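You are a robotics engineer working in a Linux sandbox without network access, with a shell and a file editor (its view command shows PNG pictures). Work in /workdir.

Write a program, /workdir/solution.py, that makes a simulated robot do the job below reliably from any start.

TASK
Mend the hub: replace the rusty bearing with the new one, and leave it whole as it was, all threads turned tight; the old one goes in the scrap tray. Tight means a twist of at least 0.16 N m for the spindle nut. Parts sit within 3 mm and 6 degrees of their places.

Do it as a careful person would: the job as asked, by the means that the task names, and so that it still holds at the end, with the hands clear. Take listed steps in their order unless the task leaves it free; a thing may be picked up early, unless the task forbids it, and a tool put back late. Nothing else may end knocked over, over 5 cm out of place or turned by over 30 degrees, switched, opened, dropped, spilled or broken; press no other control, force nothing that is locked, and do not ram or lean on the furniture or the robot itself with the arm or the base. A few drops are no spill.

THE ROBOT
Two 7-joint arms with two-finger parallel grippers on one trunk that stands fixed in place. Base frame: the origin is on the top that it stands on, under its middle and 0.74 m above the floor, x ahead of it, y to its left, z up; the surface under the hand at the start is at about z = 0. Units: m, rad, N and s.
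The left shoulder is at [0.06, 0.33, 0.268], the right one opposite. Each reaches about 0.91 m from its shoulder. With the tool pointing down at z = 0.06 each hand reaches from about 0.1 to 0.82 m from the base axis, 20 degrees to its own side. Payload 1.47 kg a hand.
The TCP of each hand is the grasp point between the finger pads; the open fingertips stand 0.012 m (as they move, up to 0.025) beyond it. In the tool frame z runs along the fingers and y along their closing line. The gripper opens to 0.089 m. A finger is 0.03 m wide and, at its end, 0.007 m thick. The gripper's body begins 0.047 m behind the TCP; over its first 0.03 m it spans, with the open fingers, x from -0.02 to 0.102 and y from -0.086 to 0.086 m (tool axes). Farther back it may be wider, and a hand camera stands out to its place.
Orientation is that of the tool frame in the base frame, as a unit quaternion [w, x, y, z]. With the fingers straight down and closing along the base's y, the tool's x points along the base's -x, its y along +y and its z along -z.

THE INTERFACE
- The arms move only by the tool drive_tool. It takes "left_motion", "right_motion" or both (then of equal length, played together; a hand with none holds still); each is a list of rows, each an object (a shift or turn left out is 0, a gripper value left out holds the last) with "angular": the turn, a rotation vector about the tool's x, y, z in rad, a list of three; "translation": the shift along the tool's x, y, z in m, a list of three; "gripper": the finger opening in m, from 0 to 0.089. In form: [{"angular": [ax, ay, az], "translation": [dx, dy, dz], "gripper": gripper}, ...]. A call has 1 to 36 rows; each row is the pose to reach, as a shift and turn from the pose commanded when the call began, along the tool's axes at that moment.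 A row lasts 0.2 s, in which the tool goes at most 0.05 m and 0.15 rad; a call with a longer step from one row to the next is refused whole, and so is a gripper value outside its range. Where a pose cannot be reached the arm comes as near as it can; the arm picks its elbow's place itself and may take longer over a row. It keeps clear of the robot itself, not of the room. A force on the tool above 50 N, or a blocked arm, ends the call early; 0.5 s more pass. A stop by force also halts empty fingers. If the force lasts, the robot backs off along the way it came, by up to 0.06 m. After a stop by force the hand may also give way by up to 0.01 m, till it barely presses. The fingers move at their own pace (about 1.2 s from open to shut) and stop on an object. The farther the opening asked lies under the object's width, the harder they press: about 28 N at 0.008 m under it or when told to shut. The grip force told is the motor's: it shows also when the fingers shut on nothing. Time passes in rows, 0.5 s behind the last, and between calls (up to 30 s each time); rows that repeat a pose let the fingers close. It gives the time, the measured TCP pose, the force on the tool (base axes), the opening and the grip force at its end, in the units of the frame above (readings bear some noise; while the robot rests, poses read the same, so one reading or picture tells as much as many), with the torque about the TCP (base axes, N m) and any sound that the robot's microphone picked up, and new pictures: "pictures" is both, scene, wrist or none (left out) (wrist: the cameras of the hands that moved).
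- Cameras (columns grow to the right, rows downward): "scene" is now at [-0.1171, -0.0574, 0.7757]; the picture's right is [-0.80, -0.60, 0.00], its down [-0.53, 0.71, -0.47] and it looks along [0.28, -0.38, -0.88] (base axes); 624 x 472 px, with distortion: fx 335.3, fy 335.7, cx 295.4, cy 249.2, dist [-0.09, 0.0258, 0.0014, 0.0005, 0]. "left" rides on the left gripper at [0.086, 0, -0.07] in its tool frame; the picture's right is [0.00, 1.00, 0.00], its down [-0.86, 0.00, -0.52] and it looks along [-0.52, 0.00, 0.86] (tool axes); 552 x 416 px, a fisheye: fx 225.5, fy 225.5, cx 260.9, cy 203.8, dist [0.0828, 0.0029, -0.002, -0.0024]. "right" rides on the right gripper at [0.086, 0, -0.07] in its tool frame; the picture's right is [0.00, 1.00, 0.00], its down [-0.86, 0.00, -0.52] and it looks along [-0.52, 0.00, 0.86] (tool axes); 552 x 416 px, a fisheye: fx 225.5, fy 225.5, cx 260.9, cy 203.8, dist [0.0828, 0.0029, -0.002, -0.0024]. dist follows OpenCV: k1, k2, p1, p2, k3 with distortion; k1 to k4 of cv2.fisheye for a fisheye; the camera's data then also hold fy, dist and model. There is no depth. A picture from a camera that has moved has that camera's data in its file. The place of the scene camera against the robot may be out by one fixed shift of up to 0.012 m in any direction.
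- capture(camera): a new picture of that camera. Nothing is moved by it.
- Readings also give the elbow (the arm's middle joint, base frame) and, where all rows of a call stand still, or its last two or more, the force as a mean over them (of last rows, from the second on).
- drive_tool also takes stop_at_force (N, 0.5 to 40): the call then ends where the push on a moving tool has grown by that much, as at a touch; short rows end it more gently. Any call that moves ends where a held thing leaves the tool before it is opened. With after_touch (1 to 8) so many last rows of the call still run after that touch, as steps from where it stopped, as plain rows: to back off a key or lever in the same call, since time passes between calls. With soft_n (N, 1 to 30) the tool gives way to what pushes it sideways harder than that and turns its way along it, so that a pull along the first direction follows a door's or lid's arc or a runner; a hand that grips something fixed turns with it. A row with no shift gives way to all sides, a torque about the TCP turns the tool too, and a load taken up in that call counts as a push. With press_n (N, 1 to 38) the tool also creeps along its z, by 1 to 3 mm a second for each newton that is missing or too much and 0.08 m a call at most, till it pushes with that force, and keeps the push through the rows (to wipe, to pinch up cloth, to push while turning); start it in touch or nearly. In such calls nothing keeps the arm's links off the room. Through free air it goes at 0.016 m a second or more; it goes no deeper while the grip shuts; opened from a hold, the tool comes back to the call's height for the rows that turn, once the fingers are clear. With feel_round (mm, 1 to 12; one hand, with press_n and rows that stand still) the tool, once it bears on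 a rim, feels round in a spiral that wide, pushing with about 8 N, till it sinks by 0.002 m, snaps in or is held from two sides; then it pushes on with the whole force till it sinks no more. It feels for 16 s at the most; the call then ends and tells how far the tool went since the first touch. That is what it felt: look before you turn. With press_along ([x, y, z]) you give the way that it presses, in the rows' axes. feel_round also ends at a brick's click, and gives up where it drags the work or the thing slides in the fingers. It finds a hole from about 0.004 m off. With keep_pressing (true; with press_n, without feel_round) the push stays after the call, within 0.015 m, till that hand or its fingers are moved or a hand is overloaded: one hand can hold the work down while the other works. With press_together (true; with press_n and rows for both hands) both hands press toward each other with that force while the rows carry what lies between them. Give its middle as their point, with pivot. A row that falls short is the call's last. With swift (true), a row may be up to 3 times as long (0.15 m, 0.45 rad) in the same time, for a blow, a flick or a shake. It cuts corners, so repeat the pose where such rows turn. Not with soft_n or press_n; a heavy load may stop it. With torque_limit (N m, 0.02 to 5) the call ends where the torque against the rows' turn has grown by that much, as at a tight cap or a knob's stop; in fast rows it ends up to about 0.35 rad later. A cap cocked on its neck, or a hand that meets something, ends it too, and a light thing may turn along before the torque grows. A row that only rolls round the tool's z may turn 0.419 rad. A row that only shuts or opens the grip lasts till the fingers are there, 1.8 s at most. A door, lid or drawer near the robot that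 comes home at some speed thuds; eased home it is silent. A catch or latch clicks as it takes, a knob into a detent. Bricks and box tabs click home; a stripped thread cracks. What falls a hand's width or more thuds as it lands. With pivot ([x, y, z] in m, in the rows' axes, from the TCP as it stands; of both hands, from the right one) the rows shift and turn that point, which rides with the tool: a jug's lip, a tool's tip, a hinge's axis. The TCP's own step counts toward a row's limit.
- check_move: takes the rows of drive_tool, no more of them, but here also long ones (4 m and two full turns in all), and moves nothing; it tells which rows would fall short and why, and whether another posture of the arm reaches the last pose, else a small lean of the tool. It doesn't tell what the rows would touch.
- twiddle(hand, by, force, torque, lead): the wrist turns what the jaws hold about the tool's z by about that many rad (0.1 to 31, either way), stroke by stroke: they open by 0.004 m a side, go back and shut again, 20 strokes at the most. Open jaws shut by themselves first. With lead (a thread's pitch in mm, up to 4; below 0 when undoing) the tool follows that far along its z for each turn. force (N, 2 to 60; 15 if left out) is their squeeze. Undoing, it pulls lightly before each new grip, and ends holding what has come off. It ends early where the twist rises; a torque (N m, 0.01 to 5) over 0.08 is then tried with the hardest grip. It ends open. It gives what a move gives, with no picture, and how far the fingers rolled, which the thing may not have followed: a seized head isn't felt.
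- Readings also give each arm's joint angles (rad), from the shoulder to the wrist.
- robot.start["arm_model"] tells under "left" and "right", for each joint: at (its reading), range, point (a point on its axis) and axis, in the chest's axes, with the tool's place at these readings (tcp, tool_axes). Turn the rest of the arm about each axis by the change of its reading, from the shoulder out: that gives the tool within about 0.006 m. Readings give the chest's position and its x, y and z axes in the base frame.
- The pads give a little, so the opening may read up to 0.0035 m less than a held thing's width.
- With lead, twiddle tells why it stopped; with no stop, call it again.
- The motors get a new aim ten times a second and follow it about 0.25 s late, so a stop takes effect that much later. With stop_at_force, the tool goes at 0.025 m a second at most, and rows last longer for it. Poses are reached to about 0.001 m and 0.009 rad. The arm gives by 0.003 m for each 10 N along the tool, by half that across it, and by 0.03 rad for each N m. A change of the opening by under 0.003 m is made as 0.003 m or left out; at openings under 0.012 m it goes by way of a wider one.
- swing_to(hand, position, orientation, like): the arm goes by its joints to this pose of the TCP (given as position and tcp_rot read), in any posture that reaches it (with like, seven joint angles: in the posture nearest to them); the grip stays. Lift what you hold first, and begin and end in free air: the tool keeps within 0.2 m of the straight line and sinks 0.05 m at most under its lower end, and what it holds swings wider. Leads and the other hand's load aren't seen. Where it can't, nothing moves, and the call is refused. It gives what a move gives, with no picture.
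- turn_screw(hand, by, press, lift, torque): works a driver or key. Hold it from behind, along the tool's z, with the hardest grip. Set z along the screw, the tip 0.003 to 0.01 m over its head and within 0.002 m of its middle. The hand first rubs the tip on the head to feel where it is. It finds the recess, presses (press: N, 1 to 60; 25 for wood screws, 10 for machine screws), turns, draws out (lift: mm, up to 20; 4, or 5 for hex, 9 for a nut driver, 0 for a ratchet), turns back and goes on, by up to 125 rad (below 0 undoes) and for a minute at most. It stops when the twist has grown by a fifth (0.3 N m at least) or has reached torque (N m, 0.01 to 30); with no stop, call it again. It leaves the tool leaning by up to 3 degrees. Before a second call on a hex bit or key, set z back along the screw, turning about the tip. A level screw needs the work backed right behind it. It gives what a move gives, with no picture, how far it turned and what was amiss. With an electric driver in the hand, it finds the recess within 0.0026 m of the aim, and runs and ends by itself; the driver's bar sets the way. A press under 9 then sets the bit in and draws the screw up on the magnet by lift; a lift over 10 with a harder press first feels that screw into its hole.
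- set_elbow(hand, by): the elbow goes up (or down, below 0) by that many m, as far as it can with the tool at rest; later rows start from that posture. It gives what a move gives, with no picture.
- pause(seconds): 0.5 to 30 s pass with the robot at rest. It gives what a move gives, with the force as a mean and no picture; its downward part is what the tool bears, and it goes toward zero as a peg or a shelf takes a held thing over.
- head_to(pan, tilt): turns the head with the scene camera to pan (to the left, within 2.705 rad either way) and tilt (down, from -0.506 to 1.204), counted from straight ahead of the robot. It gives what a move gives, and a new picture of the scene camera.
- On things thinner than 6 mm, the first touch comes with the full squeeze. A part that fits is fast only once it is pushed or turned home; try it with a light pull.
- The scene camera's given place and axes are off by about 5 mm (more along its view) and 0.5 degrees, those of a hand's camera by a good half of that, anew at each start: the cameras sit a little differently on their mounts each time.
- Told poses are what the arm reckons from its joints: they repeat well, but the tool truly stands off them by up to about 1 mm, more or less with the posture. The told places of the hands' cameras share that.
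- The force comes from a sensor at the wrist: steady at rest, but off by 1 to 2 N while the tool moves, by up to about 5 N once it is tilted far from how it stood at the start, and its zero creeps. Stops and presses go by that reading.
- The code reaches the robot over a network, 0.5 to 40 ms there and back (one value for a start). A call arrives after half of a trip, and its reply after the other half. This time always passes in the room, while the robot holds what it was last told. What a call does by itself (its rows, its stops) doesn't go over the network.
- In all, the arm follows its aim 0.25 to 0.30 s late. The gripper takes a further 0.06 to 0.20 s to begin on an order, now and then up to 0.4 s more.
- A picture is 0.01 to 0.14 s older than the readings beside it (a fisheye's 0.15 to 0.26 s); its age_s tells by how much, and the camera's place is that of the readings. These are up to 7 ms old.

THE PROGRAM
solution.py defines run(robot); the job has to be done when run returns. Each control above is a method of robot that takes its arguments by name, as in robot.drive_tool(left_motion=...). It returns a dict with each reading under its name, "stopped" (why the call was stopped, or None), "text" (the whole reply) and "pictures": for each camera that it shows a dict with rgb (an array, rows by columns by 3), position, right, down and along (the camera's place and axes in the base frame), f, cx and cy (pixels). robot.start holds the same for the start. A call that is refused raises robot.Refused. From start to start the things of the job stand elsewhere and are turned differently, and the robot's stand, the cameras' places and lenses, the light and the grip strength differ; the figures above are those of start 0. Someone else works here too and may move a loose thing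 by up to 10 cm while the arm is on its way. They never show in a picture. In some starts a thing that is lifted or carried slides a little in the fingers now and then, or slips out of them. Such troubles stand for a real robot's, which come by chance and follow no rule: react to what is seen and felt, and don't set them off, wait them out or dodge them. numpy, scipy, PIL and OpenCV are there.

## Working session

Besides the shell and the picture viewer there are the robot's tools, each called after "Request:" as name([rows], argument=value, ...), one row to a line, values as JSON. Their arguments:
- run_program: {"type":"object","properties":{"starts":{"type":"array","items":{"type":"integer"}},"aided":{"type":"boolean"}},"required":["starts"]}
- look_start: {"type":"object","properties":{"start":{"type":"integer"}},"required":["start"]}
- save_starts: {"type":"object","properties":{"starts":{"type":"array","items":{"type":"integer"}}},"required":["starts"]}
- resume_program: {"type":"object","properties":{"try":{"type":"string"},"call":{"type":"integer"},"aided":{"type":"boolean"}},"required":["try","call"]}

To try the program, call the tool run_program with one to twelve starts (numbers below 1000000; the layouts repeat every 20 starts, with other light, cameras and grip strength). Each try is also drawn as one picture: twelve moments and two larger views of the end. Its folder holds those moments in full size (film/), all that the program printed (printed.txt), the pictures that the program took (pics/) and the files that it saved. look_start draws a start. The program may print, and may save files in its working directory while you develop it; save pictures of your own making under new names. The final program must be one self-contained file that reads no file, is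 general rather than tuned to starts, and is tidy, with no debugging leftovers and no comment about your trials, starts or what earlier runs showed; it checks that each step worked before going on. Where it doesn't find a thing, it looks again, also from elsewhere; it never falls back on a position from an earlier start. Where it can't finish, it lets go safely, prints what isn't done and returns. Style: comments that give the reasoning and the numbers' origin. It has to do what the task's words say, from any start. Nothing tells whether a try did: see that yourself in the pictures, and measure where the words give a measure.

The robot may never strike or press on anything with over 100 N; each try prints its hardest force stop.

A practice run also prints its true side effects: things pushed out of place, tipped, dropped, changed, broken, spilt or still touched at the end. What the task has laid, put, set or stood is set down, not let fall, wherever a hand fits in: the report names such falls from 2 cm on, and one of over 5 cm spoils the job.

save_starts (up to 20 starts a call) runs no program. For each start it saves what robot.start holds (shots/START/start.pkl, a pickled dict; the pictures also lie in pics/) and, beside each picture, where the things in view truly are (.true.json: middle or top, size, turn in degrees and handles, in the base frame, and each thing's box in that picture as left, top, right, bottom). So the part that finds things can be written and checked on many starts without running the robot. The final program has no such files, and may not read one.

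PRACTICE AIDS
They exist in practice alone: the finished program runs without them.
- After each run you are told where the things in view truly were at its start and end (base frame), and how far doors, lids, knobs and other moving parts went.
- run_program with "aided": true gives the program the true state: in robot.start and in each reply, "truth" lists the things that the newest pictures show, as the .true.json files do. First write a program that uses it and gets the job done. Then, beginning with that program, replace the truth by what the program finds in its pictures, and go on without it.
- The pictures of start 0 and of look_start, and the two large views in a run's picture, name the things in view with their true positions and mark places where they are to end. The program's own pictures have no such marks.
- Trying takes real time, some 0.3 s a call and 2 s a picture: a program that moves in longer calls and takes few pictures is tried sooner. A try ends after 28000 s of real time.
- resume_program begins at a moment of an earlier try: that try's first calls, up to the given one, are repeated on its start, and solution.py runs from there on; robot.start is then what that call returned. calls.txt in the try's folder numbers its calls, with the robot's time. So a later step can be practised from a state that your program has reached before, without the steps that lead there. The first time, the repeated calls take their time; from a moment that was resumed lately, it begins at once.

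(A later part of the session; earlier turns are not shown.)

```bash
cd /workdir && cat src/c_vision.py src/c_vision_shapes.py
```

```text
# ---------------------------------------------------------------------------------------------
# Pictures
# ---------------------------------------------------------------------------------------------

GREEN, YELLOW, RED, BLUE = range(4)


def ramp(value, zero, one):
    return np.clip((value - zero) / (one - zero), 0, 1)


class Camera:
    """A camera as told, and its 'mount': the shift and turn by which it truly stands off that, in its own axes."""

    def __init__(self, picture, mount):
        self.told = np.array(picture['position'])
        self.axes = Rotation.from_matrix(np.array([picture[k] for k in ('right', 'down', 'along')]).T).as_matrix()
        self.focal = np.array([picture['f'], picture.get('fy', picture['f'])])
        self.centre = np.array([picture['cx'], picture['cy']]) - 0.5     # told from the corner of the first pixel
        self.dist, self.fisheye = np.array(picture['dist']), picture.get('model') == 'fisheye'
        self.mount, self.position = mount, self.told + self.axes @ mount[:3]

    def mounted(self, mount):
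        camera = copy(self)
        camera.mount, camera.position = mount, self.told + self.axes @ mount[:3]
        return camera

    def pixels(self, points, mount=None):
        """Where points show, and whether the lens takes them in."""
        mount = self.mount if mount is None else mount
        x, y, z = np.moveaxis(((points - self.told) @ self.axes - mount[:3]) @ rotation(mount[3:]), -1, 0)
        k, off = self.dist, np.hypot(x, y) + 1e-9
        angle = np.arctan2(off, z)
        if self.fisheye:
            scale = angle * np.polyval([*k[::-1], 1], angle ** 2) / off
            u, v = x * scale, y * scale
        else:
            a, b = x / np.maximum(z, 1e-3), y / np.maximum(z, 1e-3)
            square = np.minimum(a * a + b * b, 4)
            scale = np.polyval([k[4], k[1], k[0], 1], square)
            u = a * scale + 2 * k[2] * a * b + k[3] * (square + 2 * a * a)
            v = b * scale + 2 * k[3] * a * b + k[2] * (square + 2 * b * b)
        return np.stack([u, v], -1) * self.focal + self.centre, angle < (1.05 if self.fisheye else 0.95)


def values_at(image, uv):
    """An image's values at any array of pixel places; zero outside."""
    count, rows = uv.size // 2, uv.reshape(-1, 2).astype(np.float32)
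    rows = np.r_[rows, np.zeros((1024 - count % 1024, 2), np.float32)].reshape(-1, 1024, 2)     # remap wants short rows
    values = cv2.remap(image, rows, None, cv2.INTER_LINEAR)
    return values.reshape(-1, *image.shape[2:])[:count].reshape(uv.shape[:-1] + image.shape[2:])


class View:
    """A picture, its camera, and the robot as it stood: as spheres and, for a hand's camera, that hand."""

    def __init__(self, picture, robot_spheres, mount=np.zeros(6), hand=None):
        self.rgb = np.asarray(picture['rgb'], np.float32)
        self.camera, self.hand = Camera(picture, mount), hand
        self.clear = self.unhidden(robot_spheres)
        self.hues = self.classify()
        # Products of the colour gradients, relative to the brightness around: their strength in any direction follows.
        smooth = cv2.GaussianBlur(self.rgb, (0, 0), 0.7)
        level = cv2.GaussianBlur(self.rgb.mean(2), (0, 0), 4)[..., None] + 25
        du, dv = (cv2.Scharr(smooth, -1, *order) / (32 * level) for order in ((1, 0), (0, 1)))
        self.tensor = np.dstack([(du * du).mean(2), 2 * (du * dv).mean(2), (dv * dv).mean(2)])

    def unhidden(self, spheres):
        """An image that is 1 where the robot does not hide the room."""
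        height, width = self.rgb.shape[:2]
        grid = np.stack(np.meshgrid(np.arange(1.5, width, 4), np.arange(1.5, height, 4)), -1)
        camera = self.camera
        matrix = np.r_[np.c_[np.diag(camera.focal), camera.centre], [[0, 0, 1]]]
        undistort = cv2.fisheye.undistortPoints if camera.fisheye else cv2.undistortPoints
        rays = np.c_[undistort(grid.reshape(-1, 1, 2), matrix, camera.dist)[:, 0], np.ones(grid.size // 2)]
        rays = (rays / norm(rays)[:, None]) @ camera.axes.T
        toward, radii = spheres[:, :3] - camera.position, spheres[:, 3]
        apart = norm(toward) > radii + 0.025    # all but the camera's own housing
        reach = np.sqrt(norm(toward[apart]) ** 2 - radii[apart] ** 2)
        clear = (rays @ toward[apart].T < reach).all(1).reshape(grid.shape[:2])
        clear = cv2.erode(clear.astype(np.float32), np.ones((3, 3)))
        return cv2.resize(clear, (width, height))

    def classify(self):
        """How much each pixel looks like the green bench, yellow, red, and blue, each from 0 to 1.
        Logs of colour ratios are free of shadows. The bench itself shows the camera's colour cast."""
        red, green, blue = np.moveaxis(np.log(cv2.GaussianBlur(self.rgb, (0, 0), 0.8) + 4), -1, 0)
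        # White, wood and the usual casts lie along 'warm'; the bench lies 0.23 off that line.
        greenness = 0.85 * (green - red) + 0.5 * (green - blue)
        warm = 0.5 * (red - green) + 0.85 * (green - blue)
        top = (greenness > 0.13) & (np.abs(warm - 0.07) < 0.3) & (self.clear > 0.99) & (green > 3.2)
        greenness -= np.median(greenness[top]) if top.sum() > 2000 else 0.23
        warm -= np.median(warm[top]) if top.sum() > 2000 else 0.07
        return np.dstack([ramp(greenness, -0.15, -0.09) * ramp(np.abs(warm), 0.2, 0.12),
                          ramp(warm, 0.3, 0.6) * ramp(greenness, -0.15, 0.0),
                          ramp(greenness, -0.35, -0.55),
                          ramp(warm, -0.25, -0.45)]).astype(np.float32)

    def sample(self, image, points):
        """An image's values where points show, and whether they do."""
        uv, inside = self.camera.pixels(points)
        return values_at(image, uv), inside & (values_at(self.clear, uv) > 0.99)

    def edge(self, uv, normals):
        """The contrast across lines with these normals, and that along them."""
        uu, uv_, vv = np.moveaxis(values_at(self.tensor, uv), -1, 0)
        across = uu * normals[..., 0] ** 2 + uv_ * normals[..., 0] * normals[..., 1] + vv * normals[..., 1] ** 2
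        return np.sqrt(np.maximum(across, 0)), np.sqrt(np.maximum(uu + vv - across, 0))

    def shows(self, points):
        """Whether points are in the picture and not behind the robot. The camera's own fingers are taken as slabs."""
        uv, inside = self.camera.pixels(points)
        inside &= (uv > 3).all(-1) & (uv < np.array(self.rgb.shape[1::-1]) - 4).all(-1)
        if self.hand is None:
            return inside & (values_at(self.clear, uv) > 0.99)
        tcp, axes, opening = self.hand
        x, y, z = np.moveaxis((np.linspace(self.camera.position, points, 40)[:-1] - tcp) @ axes, -1, 0)
        outward, back = np.abs(y) - opening / 2, tip_reach(opening) - z
        return inside & ~((np.abs(x) < 0.018) & (back > -0.002) & (outward > 0) & (outward < 0.012 + 0.5 * back)).any(0)


class TopView:
    """Several pictures merged into maps of level planes, in which things are looked for by templates."""

    def __init__(self, views, low, high, cell=0.005):
        self.views, self.cell, self.maps = views, cell, {}
        self.xy = np.stack(np.meshgrid(*(np.arange(a, b, cell) for a, b in zip(low, high)), indexing='ij'), -1)

    def level(self, z):
        """The mean hues at a height over the pictures that show each place, and whether any does."""
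        if z not in self.maps:
            points = np.dstack([self.xy, np.full(self.xy.shape[:2], z)])
            hues, shown = zip(*(view.sample(view.hues, points) for view in self.views))
            count = np.sum(shown, 0)
            total = np.sum([h * s[..., None] for h, s in zip(hues, shown)], 0)
            self.maps[z] = total / np.maximum(count, 1)[..., None], count > 0
        return self.maps[z]

    def response(self, template, turn=0.0):
        """A template is a list of (hue, weight, points). Places that no picture shows speak against it."""
        total = np.zeros(self.xy.shape[:2], np.float32)
        for hue, weight, points in template:
            for z in np.unique(points[:, 2]):
                hues, shown = self.level(z)
                cells = np.rint(turned(points[points[:, 2] == z, :2], turn) / self.cell).astype(int)
                pad, (rows, columns) = np.abs(cells).max(), total.shape
                image = np.pad(np.where(shown, hues[..., hue], 0.35 if hue == GREEN else 0), pad).astype(np.float32)
                for i, j in cells + pad:
                    total += weight / len(points) * image[i:i + rows, j:j + columns]
        return total

    def find(self, template, turns, allowed):
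        """The best place and turn for a template, and its score. allowed(xy, turn) rules places out."""
        best = -np.inf, None
        for turn in turns:
            score = np.where(allowed(self.xy, turn), self.response(template, turn), -9)
            cell = np.unravel_index(score.argmax(), score.shape)
            if score[cell] > best[0]:
                best = score[cell], np.r_[self.xy[cell], turn]
        return best[1], best[0]


def square(half, z, count=5):
    side = np.c_[np.full(count, half), np.linspace(-half, half, count + 1)[1:]]
    return np.concatenate([np.c_[turned(side, k * np.pi / 2), np.full(count, z)] for k in range(4)])


def sheet_points(along, share):
    """Points in the plane of the leaflet's sheet, by their place along it and share of its height."""
    along, share = (a.ravel() for a in np.meshgrid(along, share))
    return np.c_[share * LEAFLET_LEAN, along, np.maximum(share, 0) * LEAFLET_TOP]


# Each thing hides the bench within its outline and leaves it to be seen just outside.
LEAFLET_TEMPLATE = (
    (GREEN, -0.6, sheet_points(np.linspace(-0.2, 0.2, 11), [0.04])),
    (GREEN, 0.6, sheet_points(np.linspace(-0.2, 0.2, 11), [-0.08])),
    (GREEN, -0.8, sheet_points([-0.2, 0, 0.2], [0.04, 0.3, 0.6, 0.95])),
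    (GREEN, 0.5, sheet_points([-0.222, 0.222], [0.04, 0.3, 0.6])),
)
TRAY_TEMPLATE = ((YELLOW, 1.0, np.r_[square(0.058, 0.025), square(0.03, 0.025, 2)]), (YELLOW, -0.7, square(0.076, 0.025)))
PLATE_CORNERS = np.array([(*turned(np.array(xy), k * np.pi / 2), 0.010)
                          for k in range(4) for xy in ((0.055, 0.055), (0.055, 0.04), (0.04, 0.055))])
HUB_TEMPLATE = ((GREEN, -1.0, np.r_[ring(0.056, 0.03, 16), ring(0.02, 0.10, 6)]), (GREEN, 0.8, square(0.082, 0.02, 4)),
                (RED, 1.5, PLATE_CORNERS), (RED, -1.0, ring(0.056, 0.04, 16)), (YELLOW, -1.0, ring(0.04, 0.03, 8)))


def bench_outline(views):
    """The bench top as four outward normals and the distances of its edges along them."""
    top = TopView(views, (-1.0, -1.2), (1.4, 1.2))
    green = cv2.morphologyEx((top.level(0.0)[0][..., GREEN] > 0.6).astype(np.uint8), cv2.MORPH_OPEN, np.ones((5, 5)))
    # The arms cut the bench into pieces in the pictures; specks of green elsewhere are smaller.
    _, labels, stats, _ = cv2.connectedComponentsWithStats(green)
    xy = top.xy[(green > 0) & (stats[:, cv2.CC_STAT_AREA] > 150)[labels]]
    if len(xy) < 4000:
        raise Trouble('the bench is not to be seen')
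    normals = unit(np.radians(cv2.minAreaRect(xy.astype(np.float32))[2]) + np.arange(4) * np.pi / 2)
    return normals, (xy @ normals.T).max(0)


# ---------------------------------------------------------------------------------------------
# Fitting the outlines of turned parts to a picture
# ---------------------------------------------------------------------------------------------

FAINT = 0.03        # the contrast per pixel at which an edge counts half; the cameras' grain gives a third of it
SPACING = 0.002     # of the points along an outline: two or three pixels


def circle(radius, z):
    """Points and tangents."""
    points = ring(radius, z, int(2 * np.pi * radius / SPACING))
    return points, np.cross(UP, points) / radius


def segment(start, end):
    count = max(1, int(norm(end - start) / SPACING))
    return start + (np.arange(count)[:, None] + 0.5) / count * (end - start), np.tile((end - start) / norm(end - start), (count, 1))


class Shape:
    """One part with its foot at the origin, or the spindle with parts fitted on it, the last one raised by rise."""

    def __init__(self, parts, spindle=False, rise=0.0):
        self.sections = {p: np.array(SECTIONS[p]) / 1000 + (0, p.seat * spindle + rise * (p is parts[-1])) for p in parts}
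        if spindle:
            self.sections[None] = np.array(SPINDLE_SECTION) / 1000
        # A map of the solid in cells of 0.25 mm, with a margin; thinned so that it does not hide its own edges.
        solid = np.zeros((760, 600), np.uint8)
        for section in self.sections.values():
            for side in 1, -1:
                cv2.fillPoly(solid, [np.rint(section * (4000 * side, 4000) + (300, 20)).astype(np.int32)], 1)
        self.solid = cv2.erode(solid, np.ones((5, 5)))[:, 300:] > 0

    def curves(self, part, eye, spin):
        section = self.sections[part]
        for (r, z), (next_r, next_z) in zip(section, np.roll(section, -1, 0)):
            if part is NUT and spin is not None and r > 0.015:
                corners = turned(ring(r / np.cos(np.pi / 6), z, 6)[:, :2], spin)
                yield from (segment(np.r_[a, z], np.r_[b, z]) for a, b in zip(corners, np.roll(corners, 1, 0)))
                continue
            if r > 0.005:
                yield circle(r, z)
            # An outer wall also shows where the line of sight grazes it.
            if next_z > z + 0.004 and abs(cosine := (r + (next_r - r) * (eye[2] - z) / (next_z - z)) / (norm(eye[:2]) + 1e-9)) < 1:
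                for way in unit(bearing_of(eye) + np.arccos(cosine) * np.array([1, -1])):
                    yield segment(np.r_[r * way, z], np.r_[next_r * way, next_z])
        if part is BODY and spin is not None:
            points, tangents = circle(STUD_RADIUS, section[0, 1] + STUD_TOP)
            yield from ((points + [*xy, 0], tangents) for xy in STUD_CIRCLE * unit(spin + np.pi / 4 + np.arange(4) * np.pi / 2))

    def outline(self, eye, spins, only=None):
        """The points and tangents of the edges that are seen from an eye."""
        curves = [c for part in only or self.sections for c in self.curves(part, eye, spins.get(part))]
        points, tangents = (np.concatenate(column) for column in zip(*curves))
        rays = points + np.multiply.outer(np.arange(0.001, 0.11, 0.0015), (eye - points) / norm(eye - points)[:, None])
        r, z = np.minimum(norm(rays[..., :2]) * 4000, 299), np.clip(rays[..., 2] * 4000 + 20, 0, 759)
        seen = ~self.solid[np.rint(z).astype(int), np.rint(r).astype(int)].any(0)
        return points[seen], tangents[seen]


class TrayShape:
    @staticmethod
    def outline(eye, *_):
        """Where the tray meets the bench in a picture: the foot of walls that face the eye, the rim of the others."""
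        curves = []
        for normal in unit(np.arange(4) * np.pi / 2):
            z, straight = TRAY_TOP * (eye[:2] @ normal < TRAY_HALF), 0.052 * turned(normal, np.pi / 2)
            curves.append(segment(np.r_[TRAY_HALF * normal - straight, z], np.r_[TRAY_HALF * normal + straight, z]))
        return [np.concatenate(column) for column in zip(*curves)]


class Fit:
    """A shape's outline laid over a picture, with its foot and axes at some place."""

    def __init__(self, view, shape, foot, axes=np.eye(3), spins=None, only=None):
        self.view, self.shape, self.spins, self.only = view, shape, spins or {}, only
        self.place(np.array(foot, float), axes)

    def place(self, foot, axes):
        self.foot, self.axes, camera = foot, axes, self.view.camera
        points, tangents = (v @ axes.T for v in self.shape.outline((camera.position - foot) @ axes, self.spins, self.only))
        shown = self.view.shows(foot + points)
        self.points, self.shown = points[shown], shown.mean() if len(shown) else 0.0
        along = camera.pixels(foot + self.points + 1e-4 * tangents[shown])[0] - camera.pixels(foot + self.points)[0]
        self.normals = turned(along / (norm(along)[:, None] + 1e-9), np.pi / 2)

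    def scores(self, shifts):
        """How well the outline lies on edges of the picture, from 0 to 1, after each of some shifts."""
        across, along = self.view.edge(self.view.camera.pixels(self.foot + shifts[:, None] + self.points)[0], self.normals)
        return (np.maximum(across - along, 0) / (across + FAINT)).sum(-1) / max(len(self.points), 40)

    @property
    def score(self):
        return self.scores(np.zeros((1, 3)))[0]

    @property
    def evidence(self):
        """Points on edges count for the shape, and the others against it."""
        return (self.score - 0.3) * len(self.points)

    def search(self, shifts):
        self.place(self.foot + shifts[self.scores(shifts).argmax()], self.axes)
        return self

    def sighting(self, reach=2.0):
        """Where the picture's edges are next to the outline's points, as a Sighting."""
        steps = np.linspace(-reach, reach, int(8 * reach) + 1)
        uv = self.view.camera.pixels(self.foot + self.points)[0]
        across, along = self.view.edge(uv + steps[:, None, None] * self.normals, self.normals)
        peak, each = (across * np.exp(-0.5 * (steps[:, None] / reach) ** 2)).argmax(0), np.arange(len(uv))
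        # The peak's middle is the mean of the steps next to it, weighted by how far they stand out.
        height = np.maximum(across - 0.75 * across[peak, each], 0) * (np.abs(steps[:, None] - steps[peak]) < 1.1)
        offsets = steps @ height / (height.sum(0) + 1e-9)
        weights = np.maximum(across - along, 0)[peak, each] / (across[peak, each] + FAINT) * (np.abs(steps[peak]) < reach - 0.1)
        return Sighting(self.view.camera, self.points, uv + offsets[:, None] * self.normals, self.normals, weights)

    def refine(self, shifts, turns=(), pivot=None):
        """Move the outline onto the edges, by likely shifts and by likely turns about a pivot or its foot."""
        foot, axes, amounts = self.foot, self.axes, np.zeros(len(shifts) + len(turns))
        pivot = foot if pivot is None else pivot

        def moved(amounts):
            turn = rotation(amounts[len(shifts):] @ np.reshape(turns, (-1, 3)))
            return pivot + turn @ (foot - pivot) + amounts[:len(shifts)] @ shifts, turn @ axes

        def misses(amounts):
            new_foot, new_axes = moved(amounts)
            return seen.misses(new_foot, new_axes @ self.axes.T)
        for reach in 2.5, 2.0, 1.5:
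            seen = self.sighting(reach)
            amounts = settle(misses, amounts, seen.weights)
            self.place(*moved(amounts))
        return self

    def likeness(self, part):
        """The score, made less if much of the outline is hidden or the bench shows where the part's top should be."""
        upright = self.axes[2, 2]
        face = ring((0.37 + 0.03 * upright) * part.width, part.height * (1 + upright) / 2, 16)
        hues = self.view.sample(self.view.hues, self.foot + face @ self.axes.T)[0].mean(0)
        # Bright steel mirrors some green, and copper and rust may pass for the plate's red.
        solid = ramp(hues[GREEN] + hues[RED] * (part not in (SPACER, RUSTY)), 1.0, 0.35)
        # Upside down, the outer bearing's rollers and polished wall cost it a fifth of its score.
        return self.score * ramp(self.shown, 0.0, 0.8) * solid * (1.2 if part is OUTER and upright < -0.9 else 1)


@dataclass(frozen=True)
class Sighting:
    camera: Camera
    points: np.ndarray      # of an outline, from the shape's foot
    uv: np.ndarray          # where their edges were found
    normals: np.ndarray
    weights: np.ndarray

    def misses(self, foot, turn=np.eye(3), mount=None):
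        return ((self.camera.pixels(foot + self.points @ turn.T, mount)[0] - self.uv) * self.normals).sum(-1)


def settle(misses, amounts, weights):
    """Least squares for misses in pixels, with stray edges played down, and amounts likely to be about one.
    Neighbouring points err alike, so each counts as uncertain by two pixels."""
    for scatter in 1.5, 0.8, 0.5, 0.5:
        now = misses(amounts)
        slopes = np.stack([misses(amounts + 0.01 * step) - now for step in np.eye(len(amounts))], 1) / 0.01
        weighted = slopes.T * weights / (1 + (now / scatter) ** 2) / 2.0 ** 2
        amounts = amounts - np.linalg.solve(weighted @ slopes + np.eye(len(amounts)), weighted @ now + amounts)
    return amounts


def best_fit(fits):
    return max(fits, key=lambda fit: fit.score)


def disc(radius, step=0.001):
    """Level shifts that fill a disc, about a pixel apart."""
    span = np.arange(-int(radius / step), int(radius / step) + 1) * step
    shifts = np.stack(np.meshgrid(span, span, [0.0]), -1).reshape(-1, 3)
    return shifts[norm(shifts) <= radius]
```

```bash
cd /workdir && cat src/d_eyes.py
```

```text
# ---------------------------------------------------------------------------------------------
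# Finding things
# ---------------------------------------------------------------------------------------------

HUB_LOOK = 0.17     # of the TCP for a look at the hub: the fingertips stay 2 cm above the cap
# Outlines score 0.42 to 0.8 on their own part, up to 0.44 half on it, and up to 0.28 on other things.
SEEN, SURE = 0.31, 0.45
MOUNT_ERROR = np.repeat([0.002, 0.004], 3)      # per axis: the 3 mm and 0.3 degrees that a hand's camera may be off
QUARTER = np.radians(np.arange(0, 90, 5))       # the turns that a square thing can have
ANYWHERE, ON_FLOOR = np.eye(3) * 0.004, np.diag([0.004, 0.004, 0.0007])     # how far a fit may shift


class Eyes:
    def __init__(self, robot, arms, bench):
        self.robot, self.arms, self.bench = robot, arms, bench
        self.mounts = {arm.name: np.zeros(6) for arm in arms}
        self.sightings = {}     # arm's name: those of the one thing that its camera is calibrated on

    def view(self, picture, *mount_and_hand):
        held = [[(*(arm.tcp + arm.axes @ arm.grip.foot + UP * arm.grip.part.height / 2),
                  np.hypot(arm.grip.part.radius, arm.grip.part.height / 2))] for arm in self.arms if arm.grip]
        return View(picture, np.concatenate([TRUNK] + [arm.body() for arm in self.arms] + held), *mount_and_hand)

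    def look(self, arm):
        # A picture is up to 0.26 s old, so the hand must have been still for that long.
        arm.read(self.robot.pause(seconds=0.5))
        picture = self.robot.capture(camera=arm.name)['pictures'][arm.name]
        return self.view(picture, self.mounts[arm.name], (arm.tcp, arm.axes, arm.width))

    def sweep(self):
        return [self.view(self.robot.head_to(pan=pan, tilt=1.15)['pictures']['scene']) for pan in (-1.5, -0.75, 0, 0.75, 1.5)]

    def survey(self):
        bench = self.bench
        views = self.sweep()
        bench.normals, bench.edges = bench_outline(views)
        views += [self.view(picture) for picture in self.robot.start['pictures'].values()]
        top = TopView(views, *bench.bounds())

        def stands(xy, turn):
            prop, *ends = turned(np.array([(LEAFLET_DEPTH / 2, 0), (0, LEAFLET_HALF), (0, -LEAFLET_HALF)]), turn)
            return np.minimum.reduce([bench.inside(xy + prop) - 0.06] + [bench.inside(xy + end) + 0.01 for end in ends]) > 0
        bench.leaflet, _ = top.find(LEAFLET_TEMPLATE, np.radians(np.arange(0, 360, 4)), stands)
        # The bench stands against a wall, which is behind the leaflet.
        bench.fence = bench.edges + np.where(bench.normals @ unit(bench.leaflet[2]) > 0.5, 0.0, 0.2)
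        self.survey_tray(views)
        hub, _ = top.find(HUB_TEMPLATE, QUARTER, lambda xy, _: bench.inside(xy) > 0.04)
        bench.hub, bench.plate = hub[:2], hub[2]
        tops = [TopView([view], *bench.bounds(), 0.003) for view in views]
        template = ((GREEN, -1.0, ring(0.0195, 0.016, 16)), (GREEN, 1.0, ring(0.036, 0.01, 16)))
        score = np.where(bench.floor_gap(tops[0].xy) > 0, np.max([top.response(template) for top in tops], 0), -9)
        bench.loose[NEW] = tops[0].xy[np.unravel_index(score.argmax(), score.shape)]

    def survey_tray(self, views):
        bench = self.bench
        bench.tray, _ = TopView(views, *bench.bounds()).find(TRAY_TEMPLATE, QUARTER, lambda xy, _: bench.inside(xy) > 0.04)

    # ----- calibration -----

    def calibrate(self, arm, xy, doubt):
        """One thing seen from several sides tells both how the camera sits and where it is, which was
        taken to be xy give or take 'doubt'. Gives its xy."""
        sightings, start = self.sightings[arm.name], np.r_[xy, np.zeros(7)]
        spread = np.r_[doubt, doubt, 0.0005, MOUNT_ERROR]

        def misses(amounts):
            foot, mount = np.split(start + spread * amounts, [3])
            return np.concatenate([seen.misses(foot, mount=mount) for seen in sightings])
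        found = start + spread * settle(misses, np.zeros(9), np.concatenate([seen.weights for seen in sightings]))
        self.mounts[arm.name] = found[3:]
        return found[:2]

    def study(self, arm, shape, xy, height, heading):
        """Calibrate an arm's camera on a thing near xy, from around a heading. Gives its xy and the last view, if seen."""
        view, self.sightings[arm.name] = None, []
        for turn in 1.5, -1.5, 0.0:
            poses = np.array([[*xy, height, heading + turn * share, 0] for share in (1, 0.75, 0.5, 0.25)])
            roomy = arm.rate(poses, 0.0) > 0.002
            if roomy.any():
                arm.travel(poses[[roomy.argmax()]], opening=0.089)
                fit = Fit(self.look(arm), shape, [*xy, 0]).search(disc(0.012 if view else 0.028)).refine(ANYWHERE)
                if fit.score > SEEN:
                    self.sightings[arm.name].append(fit.sighting(1.5))
                    xy = self.calibrate(arm, fit.foot[:2], 0.02)
                    view, view.camera = fit.view, fit.view.camera.mounted(self.mounts[arm.name])
        return xy, view

    @staticmethod
    def spin_of(part, view, shape, foot, shifts=np.zeros((1, 3))):
        """The heading of a corner of the nut, or of a gap between the wheel studs."""
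        spins = np.arange(0, 2 * np.pi / part.fold, 0.07)
        fit = best_fit(Fit(view, shape, foot, spins={part: spin}, only=[part]).search(shifts) for spin in spins)
        return fit.spins[part] + rotvec(fit.refine(ON_FLOOR / 4, [UP * 0.1]).axes)[2]

    # ----- the hub -----

    def locate_hub(self, arm, heading):
        bench, shape = self.bench, Shape(self.bench.fitted, spindle=True)
        bench.hub, view = self.study(arm, shape, bench.hub, HUB_LOOK, heading)
        if view is None:
            raise Trouble('the hub is not where it seemed to be')
        # The studs stand on the plate's diagonals.
        bench.plate = bench.spin[BODY] = self.spin_of(BODY, view, shape, [*bench.hub, 0])

    def rise_of(self, arm, part):
        """How far above its seat a part is on the spindle, as the topmost one. None if it is not there."""
        bench, view, foot = self.bench, self.look(arm), [*self.bench.hub, 0]
        under = [p for p in bench.fitted if p is not part]
        shape = Shape([*under, part], spindle=True)
        rises = np.outer(np.arange(-0.001, SPINDLE_TOP + 0.004 - part.seat, 0.0005), UP)
        if part is NUT:
            bench.spin[NUT] = self.spin_of(NUT, view, shape, foot, rises)
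        rise = Fit(view, shape, foot, spins=bench.spin, only=[part]).search(rises).foot[2]
        # One ring is much like another, so the whole hub is laid over the picture with the part and without.
        # The gain is that of 20 points or more if the part is there, and mostly negative if not.
        with_it, without = (Fit(view, Shape(parts, spindle=True, rise=up), foot, spins=bench.spin).search(disc(0.0012, 0.0004))
                            for parts, up in (([*under, part], rise), (under, 0.0)))
        return rise if with_it.evidence - without.evidence > 14 else None

    # ----- the hand -----

    def check_grip(self, arm):
        """See whether the held part has slid in the fingers, and allow for that. One picture tells a shift
        toward the camera badly from a slide; but parts slide straight down, along their weight."""
        grip, view = arm.grip, self.look(arm)
        foot, axes = arm.tcp + arm.axes @ grip.foot, arm.axes @ hand_axes(0.0, grip.lean).T
        still, slid = (Fit(view, Shape([grip.part]), foot, axes, {grip.part: 0.0}) for _ in range(2))
        still.refine(np.eye(3) * 0.0004)
        slid.search(np.outer(np.arange(0, grip.depth, 0.0005), -UP)).refine(np.eye(3) * 0.0004)
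        if slid.score > max(still.score + 0.04, SEEN) and foot[2] - slid.foot[2] > 0.003:
            arm.grip = grip.slid(foot[2] - slid.foot[2])

    # ----- loose things -----

    def strays(self, views, xy, reach, size, skip=()):
        """Places near xy at which pictures show something of about that size that is not known to be there."""
        bench, top = self.bench, TopView(views, xy - reach, xy + reach, 0.004)
        points = np.dstack([top.xy, np.full(top.xy.shape[:2], 0.008)])
        floor = bench.floor(top.xy)
        colour = np.select([floor == TRAY_FLOOR, floor > TRAY_FLOOR], [YELLOW, RED], GREEN)
        odd, count = np.zeros((2, *floor.shape), np.float32)
        for view in views:
            hues, shown = view.sample(view.hues, points)
            toward = (view.camera.position - points) / (view.camera.position[2] - 0.008)
            gaps = bench.gap(points + np.multiply.outer([0, 0.014, 0.025, 0.04, 0.06, 0.085, 0.11, 0.17, 0.23], toward), skip)
            shown &= (gaps[1:].min(0) > 0) & ((gaps[0] > 0.002) | (floor > TRAY_FLOOR))
            odd += shown * (np.take_along_axis(hues, colour[..., None], -1)[..., 0] < 0.3)
            count += shown
        on_top = (bench.inside(top.xy) > 0.02) & (norm(top.xy[..., None, :] - FEET).min(-1) > FOOT_RADIUS)
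        on_top &= norm(top.xy - xy) < reach
        share = cv2.blur(on_top * odd / np.maximum(count, 1), (int(size / top.cell) | 1,) * 2)
        places = []
        while share.max() > 0.2 and len(places) < 6:
            places.append(top.xy[np.unravel_index(share.argmax(), share.shape)])
            share[norm(top.xy - places[-1]) < 0.7 * size] = 0
        return places

    def lying_at(self, view, part, xy):
        """The best fits of a part that is near xy, however it lies."""
        shape, floor = Shape([part]), self.bench.floor(xy)
        for tilt in np.radians([0, *LYING[part]]):
            fits = []
            for heading in np.radians(np.arange(0, 360, 9)) if 0 < tilt < np.pi else [0.0]:
                axes = rotation(UP * heading) @ rotation([0, tilt, 0])
                foot = np.r_[xy, floor + part.middle(tilt)] - axes[:, 2] * part.height / 2
                fits.append(Fit(view, shape, foot, axes).search(disc(0.008 + 0.5 * part.radius, 0.0012)))
            for fit in sorted(fits, key=lambda fit: -fit.score)[:3]:
                yield fit.refine(ON_FLOOR, [UP * 0.1], fit.foot + fit.axes[:, 2] * part.height / 2)

    def spot(self, view, part, xy, least=SEEN):
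        """Find a loose part in a hand's picture, at xy or around. Gives the likeness, or 0 if it is under 'least'."""
        bench, shape = self.bench, Shape([part])

        def likeness(fit):
            middle = fit.foot[:2] + fit.axes[:2, 2] * part.height / 2
            if (any(norm(middle - at) < 0.015 for other, at in bench.loose.items() if other is not part)
                    or bench.gap(np.r_[middle, PLATE_TOP + 0.008], tuple(bench.loose)) < 0.002 or bench.inside(middle) < 0.015):
                return 0.0      # no part can be there
            # What is far off is seen less surely. A part that has not fallen is most likely upright.
            doubt = max(0, norm(middle - xy) - 0.1) + (fit.axes[2, 2] < 0.9) * (0.02 if part in bench.tipped else 0.08)
            return fit.likeness(part) - doubt
        fit = Fit(view, shape, [*xy, bench.floor(xy)]).search(disc(0.016)).refine(ON_FLOOR)
        if likeness(fit) < SURE or part in bench.tipped:
            places = [xy] + self.strays([view], xy, 0.2, 2 * part.radius, skip=(part,))
            fit = max([fit, *(other for place in places for other in self.lying_at(view, part, place))], key=likeness)
        found = likeness(fit)
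        if found < least:
            return 0.0
        if part in bench.tipped:
            bench.tipped[part] = 0.0
        if fit.axes[2, 2] < 0.9:
            bench.tipped[part], bench.spin[part] = round(np.arccos(max(fit.axes[2, 2], -1)), 2), bearing_of(fit.axes[:, 2])
        elif part.fold:
            bench.spin[part] = self.spin_of(part, view, shape, fit.foot)
            fit = Fit(view, shape, fit.foot, spins=bench.spin).refine(ON_FLOOR)
        bench.loose[part] = fit.foot[:2] + fit.axes[:2, 2] * part.height / 2
        return found

    def spot_tray(self, view):
        """Find the tray in a hand's picture, at its place or around. Gives whether it was found."""
        tray = self.bench.tray
        guess, _ = TopView([view], tray[:2] - 0.22, tray[:2] + 0.22).find(TRAY_TEMPLATE, QUARTER, lambda xy, _: True)
        fit = best_fit(Fit(view, TrayShape, [*at[:2], 0], rotation(UP * (at[2] + turn))).search(disc(0.012, 0.0012))
                       for at in (tray, guess) for turn in np.arange(-0.15, 0.16, 0.03)).refine(ON_FLOOR, [UP * 0.05])
        hues, shown = view.sample(view.hues, fit.foot + square(0.045, 0.015) @ fit.axes.T)
        if fit.score < SURE or fit.shown < 0.4 or np.mean(hues[:, YELLOW] > 0.2) < 0.3:
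            return False
        self.bench.tray = np.r_[fit.foot[:2], bearing_of(fit.axes[:, 0])]
        return True

    def review(self, view, xy, skip=()):
        """If something unknown shows near xy, someone has moved a thing: see which."""
        bench = self.bench
        if any(norm(place - xy) < 0.1 for place in self.strays([view], xy, 0.13, 0.04)):
            if norm(bench.tray[:2] - xy) < 0.27:
                self.spot_tray(view)
            for part in [p for p, at in bench.loose.items() if norm(at - xy) < 0.2 and p not in skip]:
                self.spot(view, part, bench.loose[part], SURE)
```

```bash
cd /workdir && sed -n 1,350p src/e_job.py
```

```text
# ---------------------------------------------------------------------------------------------
# The job
# ---------------------------------------------------------------------------------------------

LOOK_HEIGHT = 0.085     # of the fingertips for a look at a loose part: above the tallest one
HOVER = 0.008           # of a part's foot above the spindle's end
LEANS = np.linspace(-1.4, NEW_GRIP.lean, 12)    # at which the palm and the camera can be clear of the bench
DARING = 0.85           # the most of the gaps that is ever given up
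TRIES = 8               # at each step
FORCE_LIMIT = 40.0      # push fits take up to 35 N; the robot stops at 50 N
TWIST = 0.26            # the 0.16 N m asked for, and enough more to cover the sensor's noise and creep
# For pressing a part home: the jaws' opening, and the height on the part at which the fingertips bear.
# At 18 mm the fingers' links stand straight, so the push does not spread them. The hub body's rim is
# too narrow for them: they bear on its shoulder instead, closed round its neck.
PRESSES = {BODY: (0.049, 0.054), OUTER: (0.028, OUTER.height), RETAINER: (0.018, RETAINER.height), CAP: (0.0, CAP.height)}
# Where to try a part next when it catches on an edge of the spindle, in mm along the heading and across it.
# Across it the jaws have centred the part.
RETRIES = np.array([(0, 0), (0, 0), (1.2, 0), (-1.2, 0), (0, 1), (0, -1), (2.4, 0), (-2.4, 0), (1.2, 1), (-1.2, -1),
                    (1.2, -1), (-1.2, 1), (3.6, 0), (-3.6, 0)]) / 1000
# How far above its seat a part may come to rest while it is held: the nut on its thread, the snap fits on
# their beads, the hub body on the bearing's rib. Each includes what a slide in the fingers may add unseen.
RESTS = {NUT: 0.0095, RETAINER: 0.005, CAP: 0.006, BODY: 0.014}


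def overhead(xy, back=0.0):
    """Poses for a look from above, or from farther back."""
    return np.array([[*(xy - back * unit(heading)), HUB_LOOK, heading, 0] for heading in HEADINGS])


class Job:
    def __init__(self, robot):
        self.bench = Bench()
        self.arms = [Arm(robot, name, self.bench) for name in ('left', 'right')]
        self.arms[0].other, self.arms[1].other = self.arms[::-1]
        self.eyes = Eyes(robot, self.arms, self.bench)
        self.worker = self.active = None    # the arm that works on the hub, and the one now in use
        self.home = self.sweep = None       # the worker's heading over the hub, and its stroke on the nut
        self.studs = None                   # a heading between the wheel studs as they stood at first
        self.kept = {}                      # part: the spot kept free for it
        self.lanes = np.zeros((0, 4))       # spheres kept free for a leaning hand
        self.shunned = []                   # spots that the held part has failed to get to
        self.lost = None                    # a part that has to be looked for
        self.tries = 0                      # that have failed at the present step

    # ----- choosing arms, grips and places -----

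    def use(self, arm):
        if arm is not self.active:
            arm.other.rest()
            self.active = arm
        return arm

    def choose_worker(self):
        """The arm with the most room at the hub, and the middle and length of its strokes on the nut."""
        bench, choices = self.bench, []
        for arm in self.arms:
            arm.choose_rests(np.array([bench.hub, bench.tray[:2], *bench.loose.values()]))
        for arm in self.arms:
            away = bench.hub - arm.chain.base
            body = self.room_at_hub(arm, grip_on(BODY), BODY.headings(bench.plate)).max()
            nut = self.room_at_hub(arm, grip_on(NUT), HEADINGS)
            for flats in 2, 1:
                # To either side, in steps of 15 degrees: half a stroke, and up to 30 degrees to meet the flats.
                span = 2 * flats + 2
                for heading, room in zip(HEADINGS, np.min([np.roll(nut, k) for k in range(-span, span + 1)], 0)):
                    # Of equal ones: long strokes, the last joint and the reach near their middles.
                    strain = abs(wrap(heading - bearing_of(away))) + 5 * abs(norm(away) - 0.47) - 5 * flats
                    choices.append((min(room, body) - 0.001 * strain, min(room, body), arm, heading, flats * np.pi / 3))
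        _, room, self.worker, self.home, self.sweep = max(choices, key=lambda choice: (choice[1] >= 0, choice[0]))
        if room < 0:
            raise Cramped('neither arm has room to work on the hub')

    def room_at_hub(self, arm, grip, headings):
        poses = grip.pose(self.bench.hub, grip.part.seat, headings)
        return arm.rate(poses, self.clearing(grip.part), opening=grip.opening, skip=('hub',))

    @staticmethod
    def clearing(part):
        """How far a part must rise from its seat to be clear of the hub."""
        return (RETAINER.seat + RETAINER.height if part is CAP else SPINDLE_TOP) + HOVER - part.seat

    @staticmethod
    def room_on_bench(arm, grip, xy, headings=HEADINGS):
        """The room to take or leave a part at places xy, for each heading."""
        xy = np.asarray(xy)[..., None, :]
        poses = grip.pose(xy, grip.drop, np.broadcast_to(headings, xy.shape[:-2] + headings.shape))
        return arm.rate(poses, LOOK_HEIGHT - grip.tips, opening=grip.opening, skip=(grip.part,))

    def room_to_take(self, arm, grip):
        return self.room_on_bench(arm, grip, self.bench.loose[grip.part], self.bench.headings(grip)).max()

    def choose_spot(self, part, uses):
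        """A free spot near the hub at which each (arm, grip) of 'uses' has room."""
        bench = self.bench
        span = np.arange(-0.7, 0.7, 0.016)
        xy = bench.hub + np.stack(np.meshgrid(span, span), -1).reshape(-1, 2)
        xy = xy[xy[:, 0] > -0.08 - 0.6 * bench.daring]      # behind the trunk, an arm may find no way
        for arm, _ in uses:
            xy = xy[np.abs(norm(xy - arm.chain.base) - 0.48) < 0.3]
        taken = np.r_[self.lanes[:, [0, 1, 3]], np.reshape([(*at, p.radius + 0.01) for p, at in self.kept.items() if p is not part], (-1, 3))]
        gap = (norm(xy[:, None] - taken[:, :2]) - taken[:, 2]).min(1, initial=1)
        gap = np.minimum(gap, bench.floor_gap(xy, skip=(uses[0][1].part,))) - part.radius
        xy, gap = xy[gap > 0.008], gap[gap > 0.008]
        # Costs are in metres of carrying. Free bench around a part is worth a longer way, and so is room
        # for the arm. Behind the trunk or the leaflet is far, whatever the distance.
        way = np.dstack([np.linspace(bench.hub, xy, 12, axis=1), np.full((len(xy), 12), 0.05)])
        detour = 0.5 * (bench.leaflet_gap(way).min(1) < 0.02) + 1.0 * (xy[:, 0] < -0.08)
        cost = norm(xy - bench.hub) + 4 * np.maximum(0.04 - gap, 0) + detour
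        cost += sum(0.5 * (norm(xy - at) < 0.05) for at in self.shunned)
        best, best_cost = None, np.inf
        for batch in np.array_split(np.argsort(cost), 1 + len(xy) // 24):
            if not len(batch) or cost[batch[0]] > best_cost - 0.02:
                break
            room = np.full(len(batch), 0.012)
            for arm, grip in uses:
                if (room > 0).any():
                    # The second best heading counts, so that the part may end a little off the spot.
                    rooms = self.room_on_bench(arm, grip, xy[batch[room > 0]], HEADINGS[::2])
                    room[room > 0] = np.minimum(room[room > 0], np.sort(rooms, -1)[:, -2])
            total = np.where(room > 0.001, cost[batch] + 0.0015 * (1 / np.maximum(room, 0.001) - 1 / 0.012), np.inf)
            if total.min() < best_cost:
                best, best_cost = xy[batch[total.argmin()]], total.min()
        if best is None:
            raise Cramped(f'there is no free spot for the {part.name}')
        return best

    def choose_parking(self, arm, then):
        """The grip with which to set the held part down, and the spot. A tipped part is turned as near
        upright as there is room for: from within about 40 degrees it falls onto its foot when let go."""
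        grips, owner = [arm.grip], NEW if arm.grip.part is RUSTY else arm.grip.part     # the bearings share a spot
        if arm.grip.tilt:
            grips = sorted(map(arm.grip.leaning, LEANS), key=lambda grip: abs(grip.tilt))
        for grip in grips:
            uses, spot = [(arm, grip)] + [then] * bool(then), self.kept.get(owner)
            if (spot is not None and not self.shunned and self.bench.floor_gap(spot) > owner.radius
                    and min(self.room_on_bench(*use, spot).max() for use in uses) > 0.002):
                return grip, spot
            with suppress(Cramped):
                return grip, self.choose_spot(owner, uses)
        raise Cramped(f'there is no free spot for the {arm.grip.part.name}')

    def ways_to_take(self, part):
        """The arms and grips that have room at a loose part, the best first. An upright hand is best for an
        upright part; a tipped one is righted the better, the farther the hand can lean the other way afterwards."""
        ways, tipped = [], self.bench.tipped.get(part, 0.0)
        for arm, lean, tilt in product(self.arms, (0.0, 0.35, NEW_GRIP.lean, -0.25), {tipped, -tipped}):
            grip = grip_on(part, lean, tilt)
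            handicap = -2 * abs(lean - LEANS[0 if tilt > 0 else -1]) if tilt else bool(lean) + (lean < 0)
            room = self.room_to_take(arm, grip)
            ways.append((min(room, 0.008) - 0.002 * (handicap + (arm is not self.worker)), room, arm, grip))
        return [(arm, grip) for _, room, arm, grip in sorted(ways, key=lambda way: -way[0]) if room >= 0]

    def keep_room(self):
        """Before the bench fills up, keep free what the exchange of the bearings and the hub body need."""
        bench, arm = self.bench, self.worker
        fitted, bench.fitted = bench.fitted, []
        try:
            self.keep_lane(NEW_GRIP, bench.hub, NEW.seat, self.room_at_hub(arm, NEW_GRIP, HEADINGS))
            room = self.room_on_bench(arm, NEW_GRIP, bench.loose[NEW])
            self.keep_lane(NEW_GRIP, bench.loose[NEW], 0.0, room)
            uses = [(arm.other, grip_on(RUSTY))] * (not self.tray_poses(arm, RUSTY_GRIP)[1].max() > 0)
            if room.max() < 0.002:
                uses += self.ways_to_take(NEW)[:1]
            if uses:
                spot = self.kept[NEW] = self.choose_spot(NEW, [(arm, NEW_GRIP)] + uses)
                self.keep_lane(NEW_GRIP, spot, 0.0, self.room_on_bench(arm, NEW_GRIP, spot))
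        finally:
            bench.fitted = fitted
        self.kept[BODY] = self.choose_spot(BODY, [(arm, grip_on(BODY))])

    def keep_lane(self, grip, xy, foot_z, rooms):
        pose = grip.pose(xy, foot_z, HEADINGS[(rooms + 0.1 * (np.roll(rooms, 1) + np.roll(rooms, -1)).clip(-0.01)).argmax()])
        hand = hand_spheres(grip.opening)
        hand = np.c_[hand[:, :3] @ hand_axes(pose[3], pose[4]).T + pose[:3], hand[:, 3]]
        self.lanes = np.r_[self.lanes, hand[hand[:, 2] - hand[:, 3] < BODY.height + 0.01]]

    # ----- on the bench -----

    def find(self, part):
        """Look for a lost part from above its last place, then wherever the head sees something unknown,
        and last on the spindle, where one ring is easily taken for another."""
        bench, last, best = self.bench, self.bench.loose[part], 0.0

        def places():
            yield last
            self.active.rest()
            yield from self.eyes.strays(self.eyes.sweep(), last, 0.5, 2 * part.radius, skip=(part,))
        for xy in places():
            for back, arm in product((0.0, 0.06, -0.07, 0.12), (self.worker, self.worker.other)):
                if arm.rate(overhead(xy, back), 0.0).max() > 0.002:
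                    with suppress(Cramped):
                        self.use(arm).travel(arm.best(overhead(xy, back), 0.0), opening=0.089)
                        best = max(best, self.eyes.spot(self.eyes.look(arm), part, xy, max(best, SEEN)))
                        break
            if best > SURE:
                return
        if norm(last - bench.hub) < 0.04 and self.check_top(part) is not None:
            bench.place(part, None)
        elif not best:
            raise Lost(part, 'is not to be found')

    def pick(self, arm, grip):
        """Look at a loose part from close by, and take it if it lies as expected. Gives whether it was taken."""
        part, bench, eyes = grip.part, self.bench, self.eyes
        expected, rise, free = bench.loose[part], LOOK_HEIGHT - grip.tips, dict(opening=grip.opening, skip=(part,))
        poses = self.use(arm).best(grip.pose(expected, 0.0, bench.headings(grip)), rise, **free)
        heading = arm.travel(lifted(poses, rise), depth=rise, **free)[3]
        view = eyes.look(arm)
        if not eyes.spot(view, part, expected):
            raise Lost(part)
        xy, turn = bench.loose[part], min(wrap(bench.headings(grip) - heading), key=abs)
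        eyes.review(view, xy, skip=(part,))
        if arm.name not in eyes.sightings and not bench.tipped.get(part):
            bench.loose[part], _ = eyes.study(arm, Shape([part]), xy, LOOK_HEIGHT + 0.025, heading)
            return False
        pose = grip.pose(xy, bench.floor(xy), heading + turn)
        if (norm(xy - expected) > 0.008 or abs(turn) > 0.3 or bench.tipped.get(part, 0.0) != abs(grip.tilt)
                or arm.rate(pose, rise, **free) < -0.003):
            return False
        arm.line(lifted(pose, rise), hold=1)
        if arm.touch(pose, 0.005, step=0.005, force=3):
            raise Trouble(f'the fingers met something beside the {part.name}')
        # On a thin part the told height is not enough: feel for the bench. The tips reach farther as they close.
        if grip.tips < 0.0015 and arm.touch(pose, -0.008, step=0.001, force=2):
            pose[2] = arm.tcp[2] + grip.tips + (tip_reach(part.width) - tip_reach(arm.width)) * np.cos(grip.lean)
        arm.line(pose, step=0.004, hold=1)
        # The jaws centre the part between them; across them it stays where it was seen.
        off = np.r_[xy - (arm.tcp + arm.axes @ grip.foot)[:2], 0] @ arm.axes * [1, 0, 1]
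        arm.close(replace(grip, foot=tuple(grip.foot + off)))
        del bench.loose[part]
        bench.tipped.pop(part, None)
        arm.line(lifted(pose, 0.02), step=0.01)
        if grip.tilt:
            arm.line(lifted(pose, LOOK_HEIGHT))
        return True

    def fetch(self, arm, grip):
        """Get a part into a grip. If it lies otherwise, or that grip has no room there, it first goes to a free spot."""
        part = grip.part
        for _ in range(12):
            for holder in self.arms:
                if holder.grip:
                    self.park(holder, then=(arm, grip))
            direct = self.bench.tipped.get(part, 0.0) == grip.tilt and self.room_to_take(arm, grip) > 0.001
            ways = [(arm, grip)] if direct else self.ways_to_take(part)
            if not ways:
                # With nothing more to dare, it may have been seen in a wrong place.
                raise Cramped(f'no hand has room at the {part.name}') if self.bench.daring < DARING else Lost(part)
            if self.pick(*ways[0]) and ways[0] == (arm, grip):
                return
        raise Trouble(f'the {part.name} does not stay as it is seen')

    def set_down(self, arm, pose):
        """Lower the held part to a pose till it stands, however it may have slid. Let go and lift the hand off."""
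        grip, part = arm.grip, arm.grip.part
        arm.line(lifted(pose, np.clip(grip.depth, 0.015, 0.04)), step=0.01, hold=1)
        if not arm.touch(pose, -0.014, step=0.0016):
            raise Trouble(f'the {part.name} finds nothing to stand on')
        self.bench.loose[part], self.bench.spin[part] = (arm.tcp + arm.axes @ grip.foot)[:2], pose[3]
        if grip.tilt:
            self.bench.tipped[part] = 0.0
        arm.release()
        arm.line(lifted(pose, grip.depth + 0.012), step=0.02)

    def park(self, arm, then=None):
        """Set the held part down on a free spot, where the (arm, grip) 'then' can take it again."""
        part, bench = self.use(arm).grip.part, self.bench
        for _ in range(3):
            grip, spot = self.choose_parking(arm, then)
            arm.grip = grip
            self.shunned.append(spot)
            poses = arm.best(grip.pose(spot, grip.drop, HEADINGS), LOOK_HEIGHT, opening=grip.opening)
            pose = lifted(arm.travel(lifted(poses, 0.04), depth=0.04, opening=grip.opening), -0.04)
            self.eyes.review(self.eyes.look(arm), spot)
            if bench.floor_gap(spot) > part.radius and arm.rate(pose, 0.04, opening=grip.opening) > -0.003:
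                self.set_down(arm, pose)
                return self.shunned.clear()
        raise Trouble(f'no spot stays free for the {part.name}')

    # ----- the scrap tray -----

    def tray_poses(self, arm, grip):
        """Poses that hold a part just over the tray's floor, and their room. A part held upright may also
        go in a little tilted, which shifts the wrist by up to 8 cm when the tray is too near or too far."""
        tray, poses = self.bench.tray, []
        for tilt in (0.0,) if grip.lean else (0.0, 0.16, 0.32):
            tilted = replace(grip, lean=grip.lean + tilt)
            foot_z = TRAY_FLOOR + max(tilted.drop, grip.part.radius * np.sin(tilt))
            for shift in (0.0, 0.018) if grip.lean else (0.0,):
                # A leaning hand has its camera low in front, so it may stand off toward that side.
                poses.append(tilted.pose(tray[:2] + shift * unit(HEADINGS + tray[2]), foot_z, HEADINGS + tray[2]))
        poses = np.concatenate(poses)
        return poses, arm.rate(poses, 0.06, opening=grip.opening, skip=(grip.part,)) - 0.01 * (poses[:, 4] - grip.lean)

    def scrap(self):
        """Bring the rusty bearing from the spindle into the tray, by way of the bench if need be."""
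        bench, eyes = self.bench, self.eyes
        if RUSTY in bench.fitted:
            self.take_off(RUSTY)
        for _ in range(5):
            if RUSTY in bench.loose and square_gap(bench.loose[RUSTY], bench.tray[:2], bench.tray[2]) < TRAY_HALF - 0.015:
                return
            arm = next((arm for arm in self.arms if arm.grip), None)
            if arm is None or self.tray_poses(arm, arm.grip)[1].max() < 0:
                arm = max(self.arms, key=lambda arm: self.tray_poses(arm, grip_on(RUSTY))[1].max())
                self.fetch(arm, grip_on(RUSTY, tilt=bench.tipped.get(RUSTY, 0.0)))      # scrap may lie as it likes
            poses, room = self.tray_poses(arm, arm.grip)
            if room.max() < 0:
                raise Cramped('no hand has room in the tray')
            poses, expected = poses[np.argsort(-room)[:3]][np.sort(-room)[:3] <= 0], bench.tray
            pose = lifted(arm.travel(lifted(poses, 0.09), depth=0.09, opening=arm.grip.opening), -0.09)
            if not eyes.spot_tray(eyes.look(arm)):
                eyes.survey_tray(eyes.sweep())
            if norm(bench.tray[:2] - expected[:2]) < 0.007 and abs(wrap(bench.tray[2] - expected[2], np.pi / 2)) < 0.15:
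                pose[:2] += bench.tray[:2] - expected[:2]
                self.set_down(arm, pose)
                arm.line(lifted(pose, 0.09))
                if not eyes.spot(eyes.look(arm), RUSTY, bench.loose[RUSTY]):
                    raise Lost(RUSTY)
        raise Trouble('the rusty bearing is not in the tray')

    # ----- on the spindle -----

    def over_spindle(self, grip, rise):
        """Bring the worker's hand over the hub. Gives the heading that it has there."""
        arm, part = self.use(self.worker), grip.part
        poses = grip.pose(self.bench.hub, part.seat, [self.home] if part is NUT else part.headings(self.studs))
        poses = arm.best(poses, rise, near=self.home, opening=grip.opening, skip=('hub',))
        return arm.travel(lifted(poses, rise), depth=rise, opening=grip.opening, skip=('hub',))[3]

    def check_top(self, part):
        """How far the top part sits above its seat, or None if it is not there. What seems amiss is looked at
        from a second side. The pictures tell the height to 3 mm."""
        arm, rises = self.use(self.worker), []
        for turn in 0.0, 1.0, -1.0:
            if turn or not self.at_hub(arm):
                arm.travel(arm.best(overhead(self.bench.hub), 0.0, near=self.home + turn), opening=0.089)
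            rise = self.eyes.rise_of(arm, part)
            if rise is not None and rise < 0.0035:
                return 0.0
            rises += [rise] * (rise is not None)
            if len(rises) > 1:
                break
        return min(rises, default=None)

    def at_hub(self, arm):
        return norm(arm.tcp[:2] - self.bench.hub) < 0.04
```

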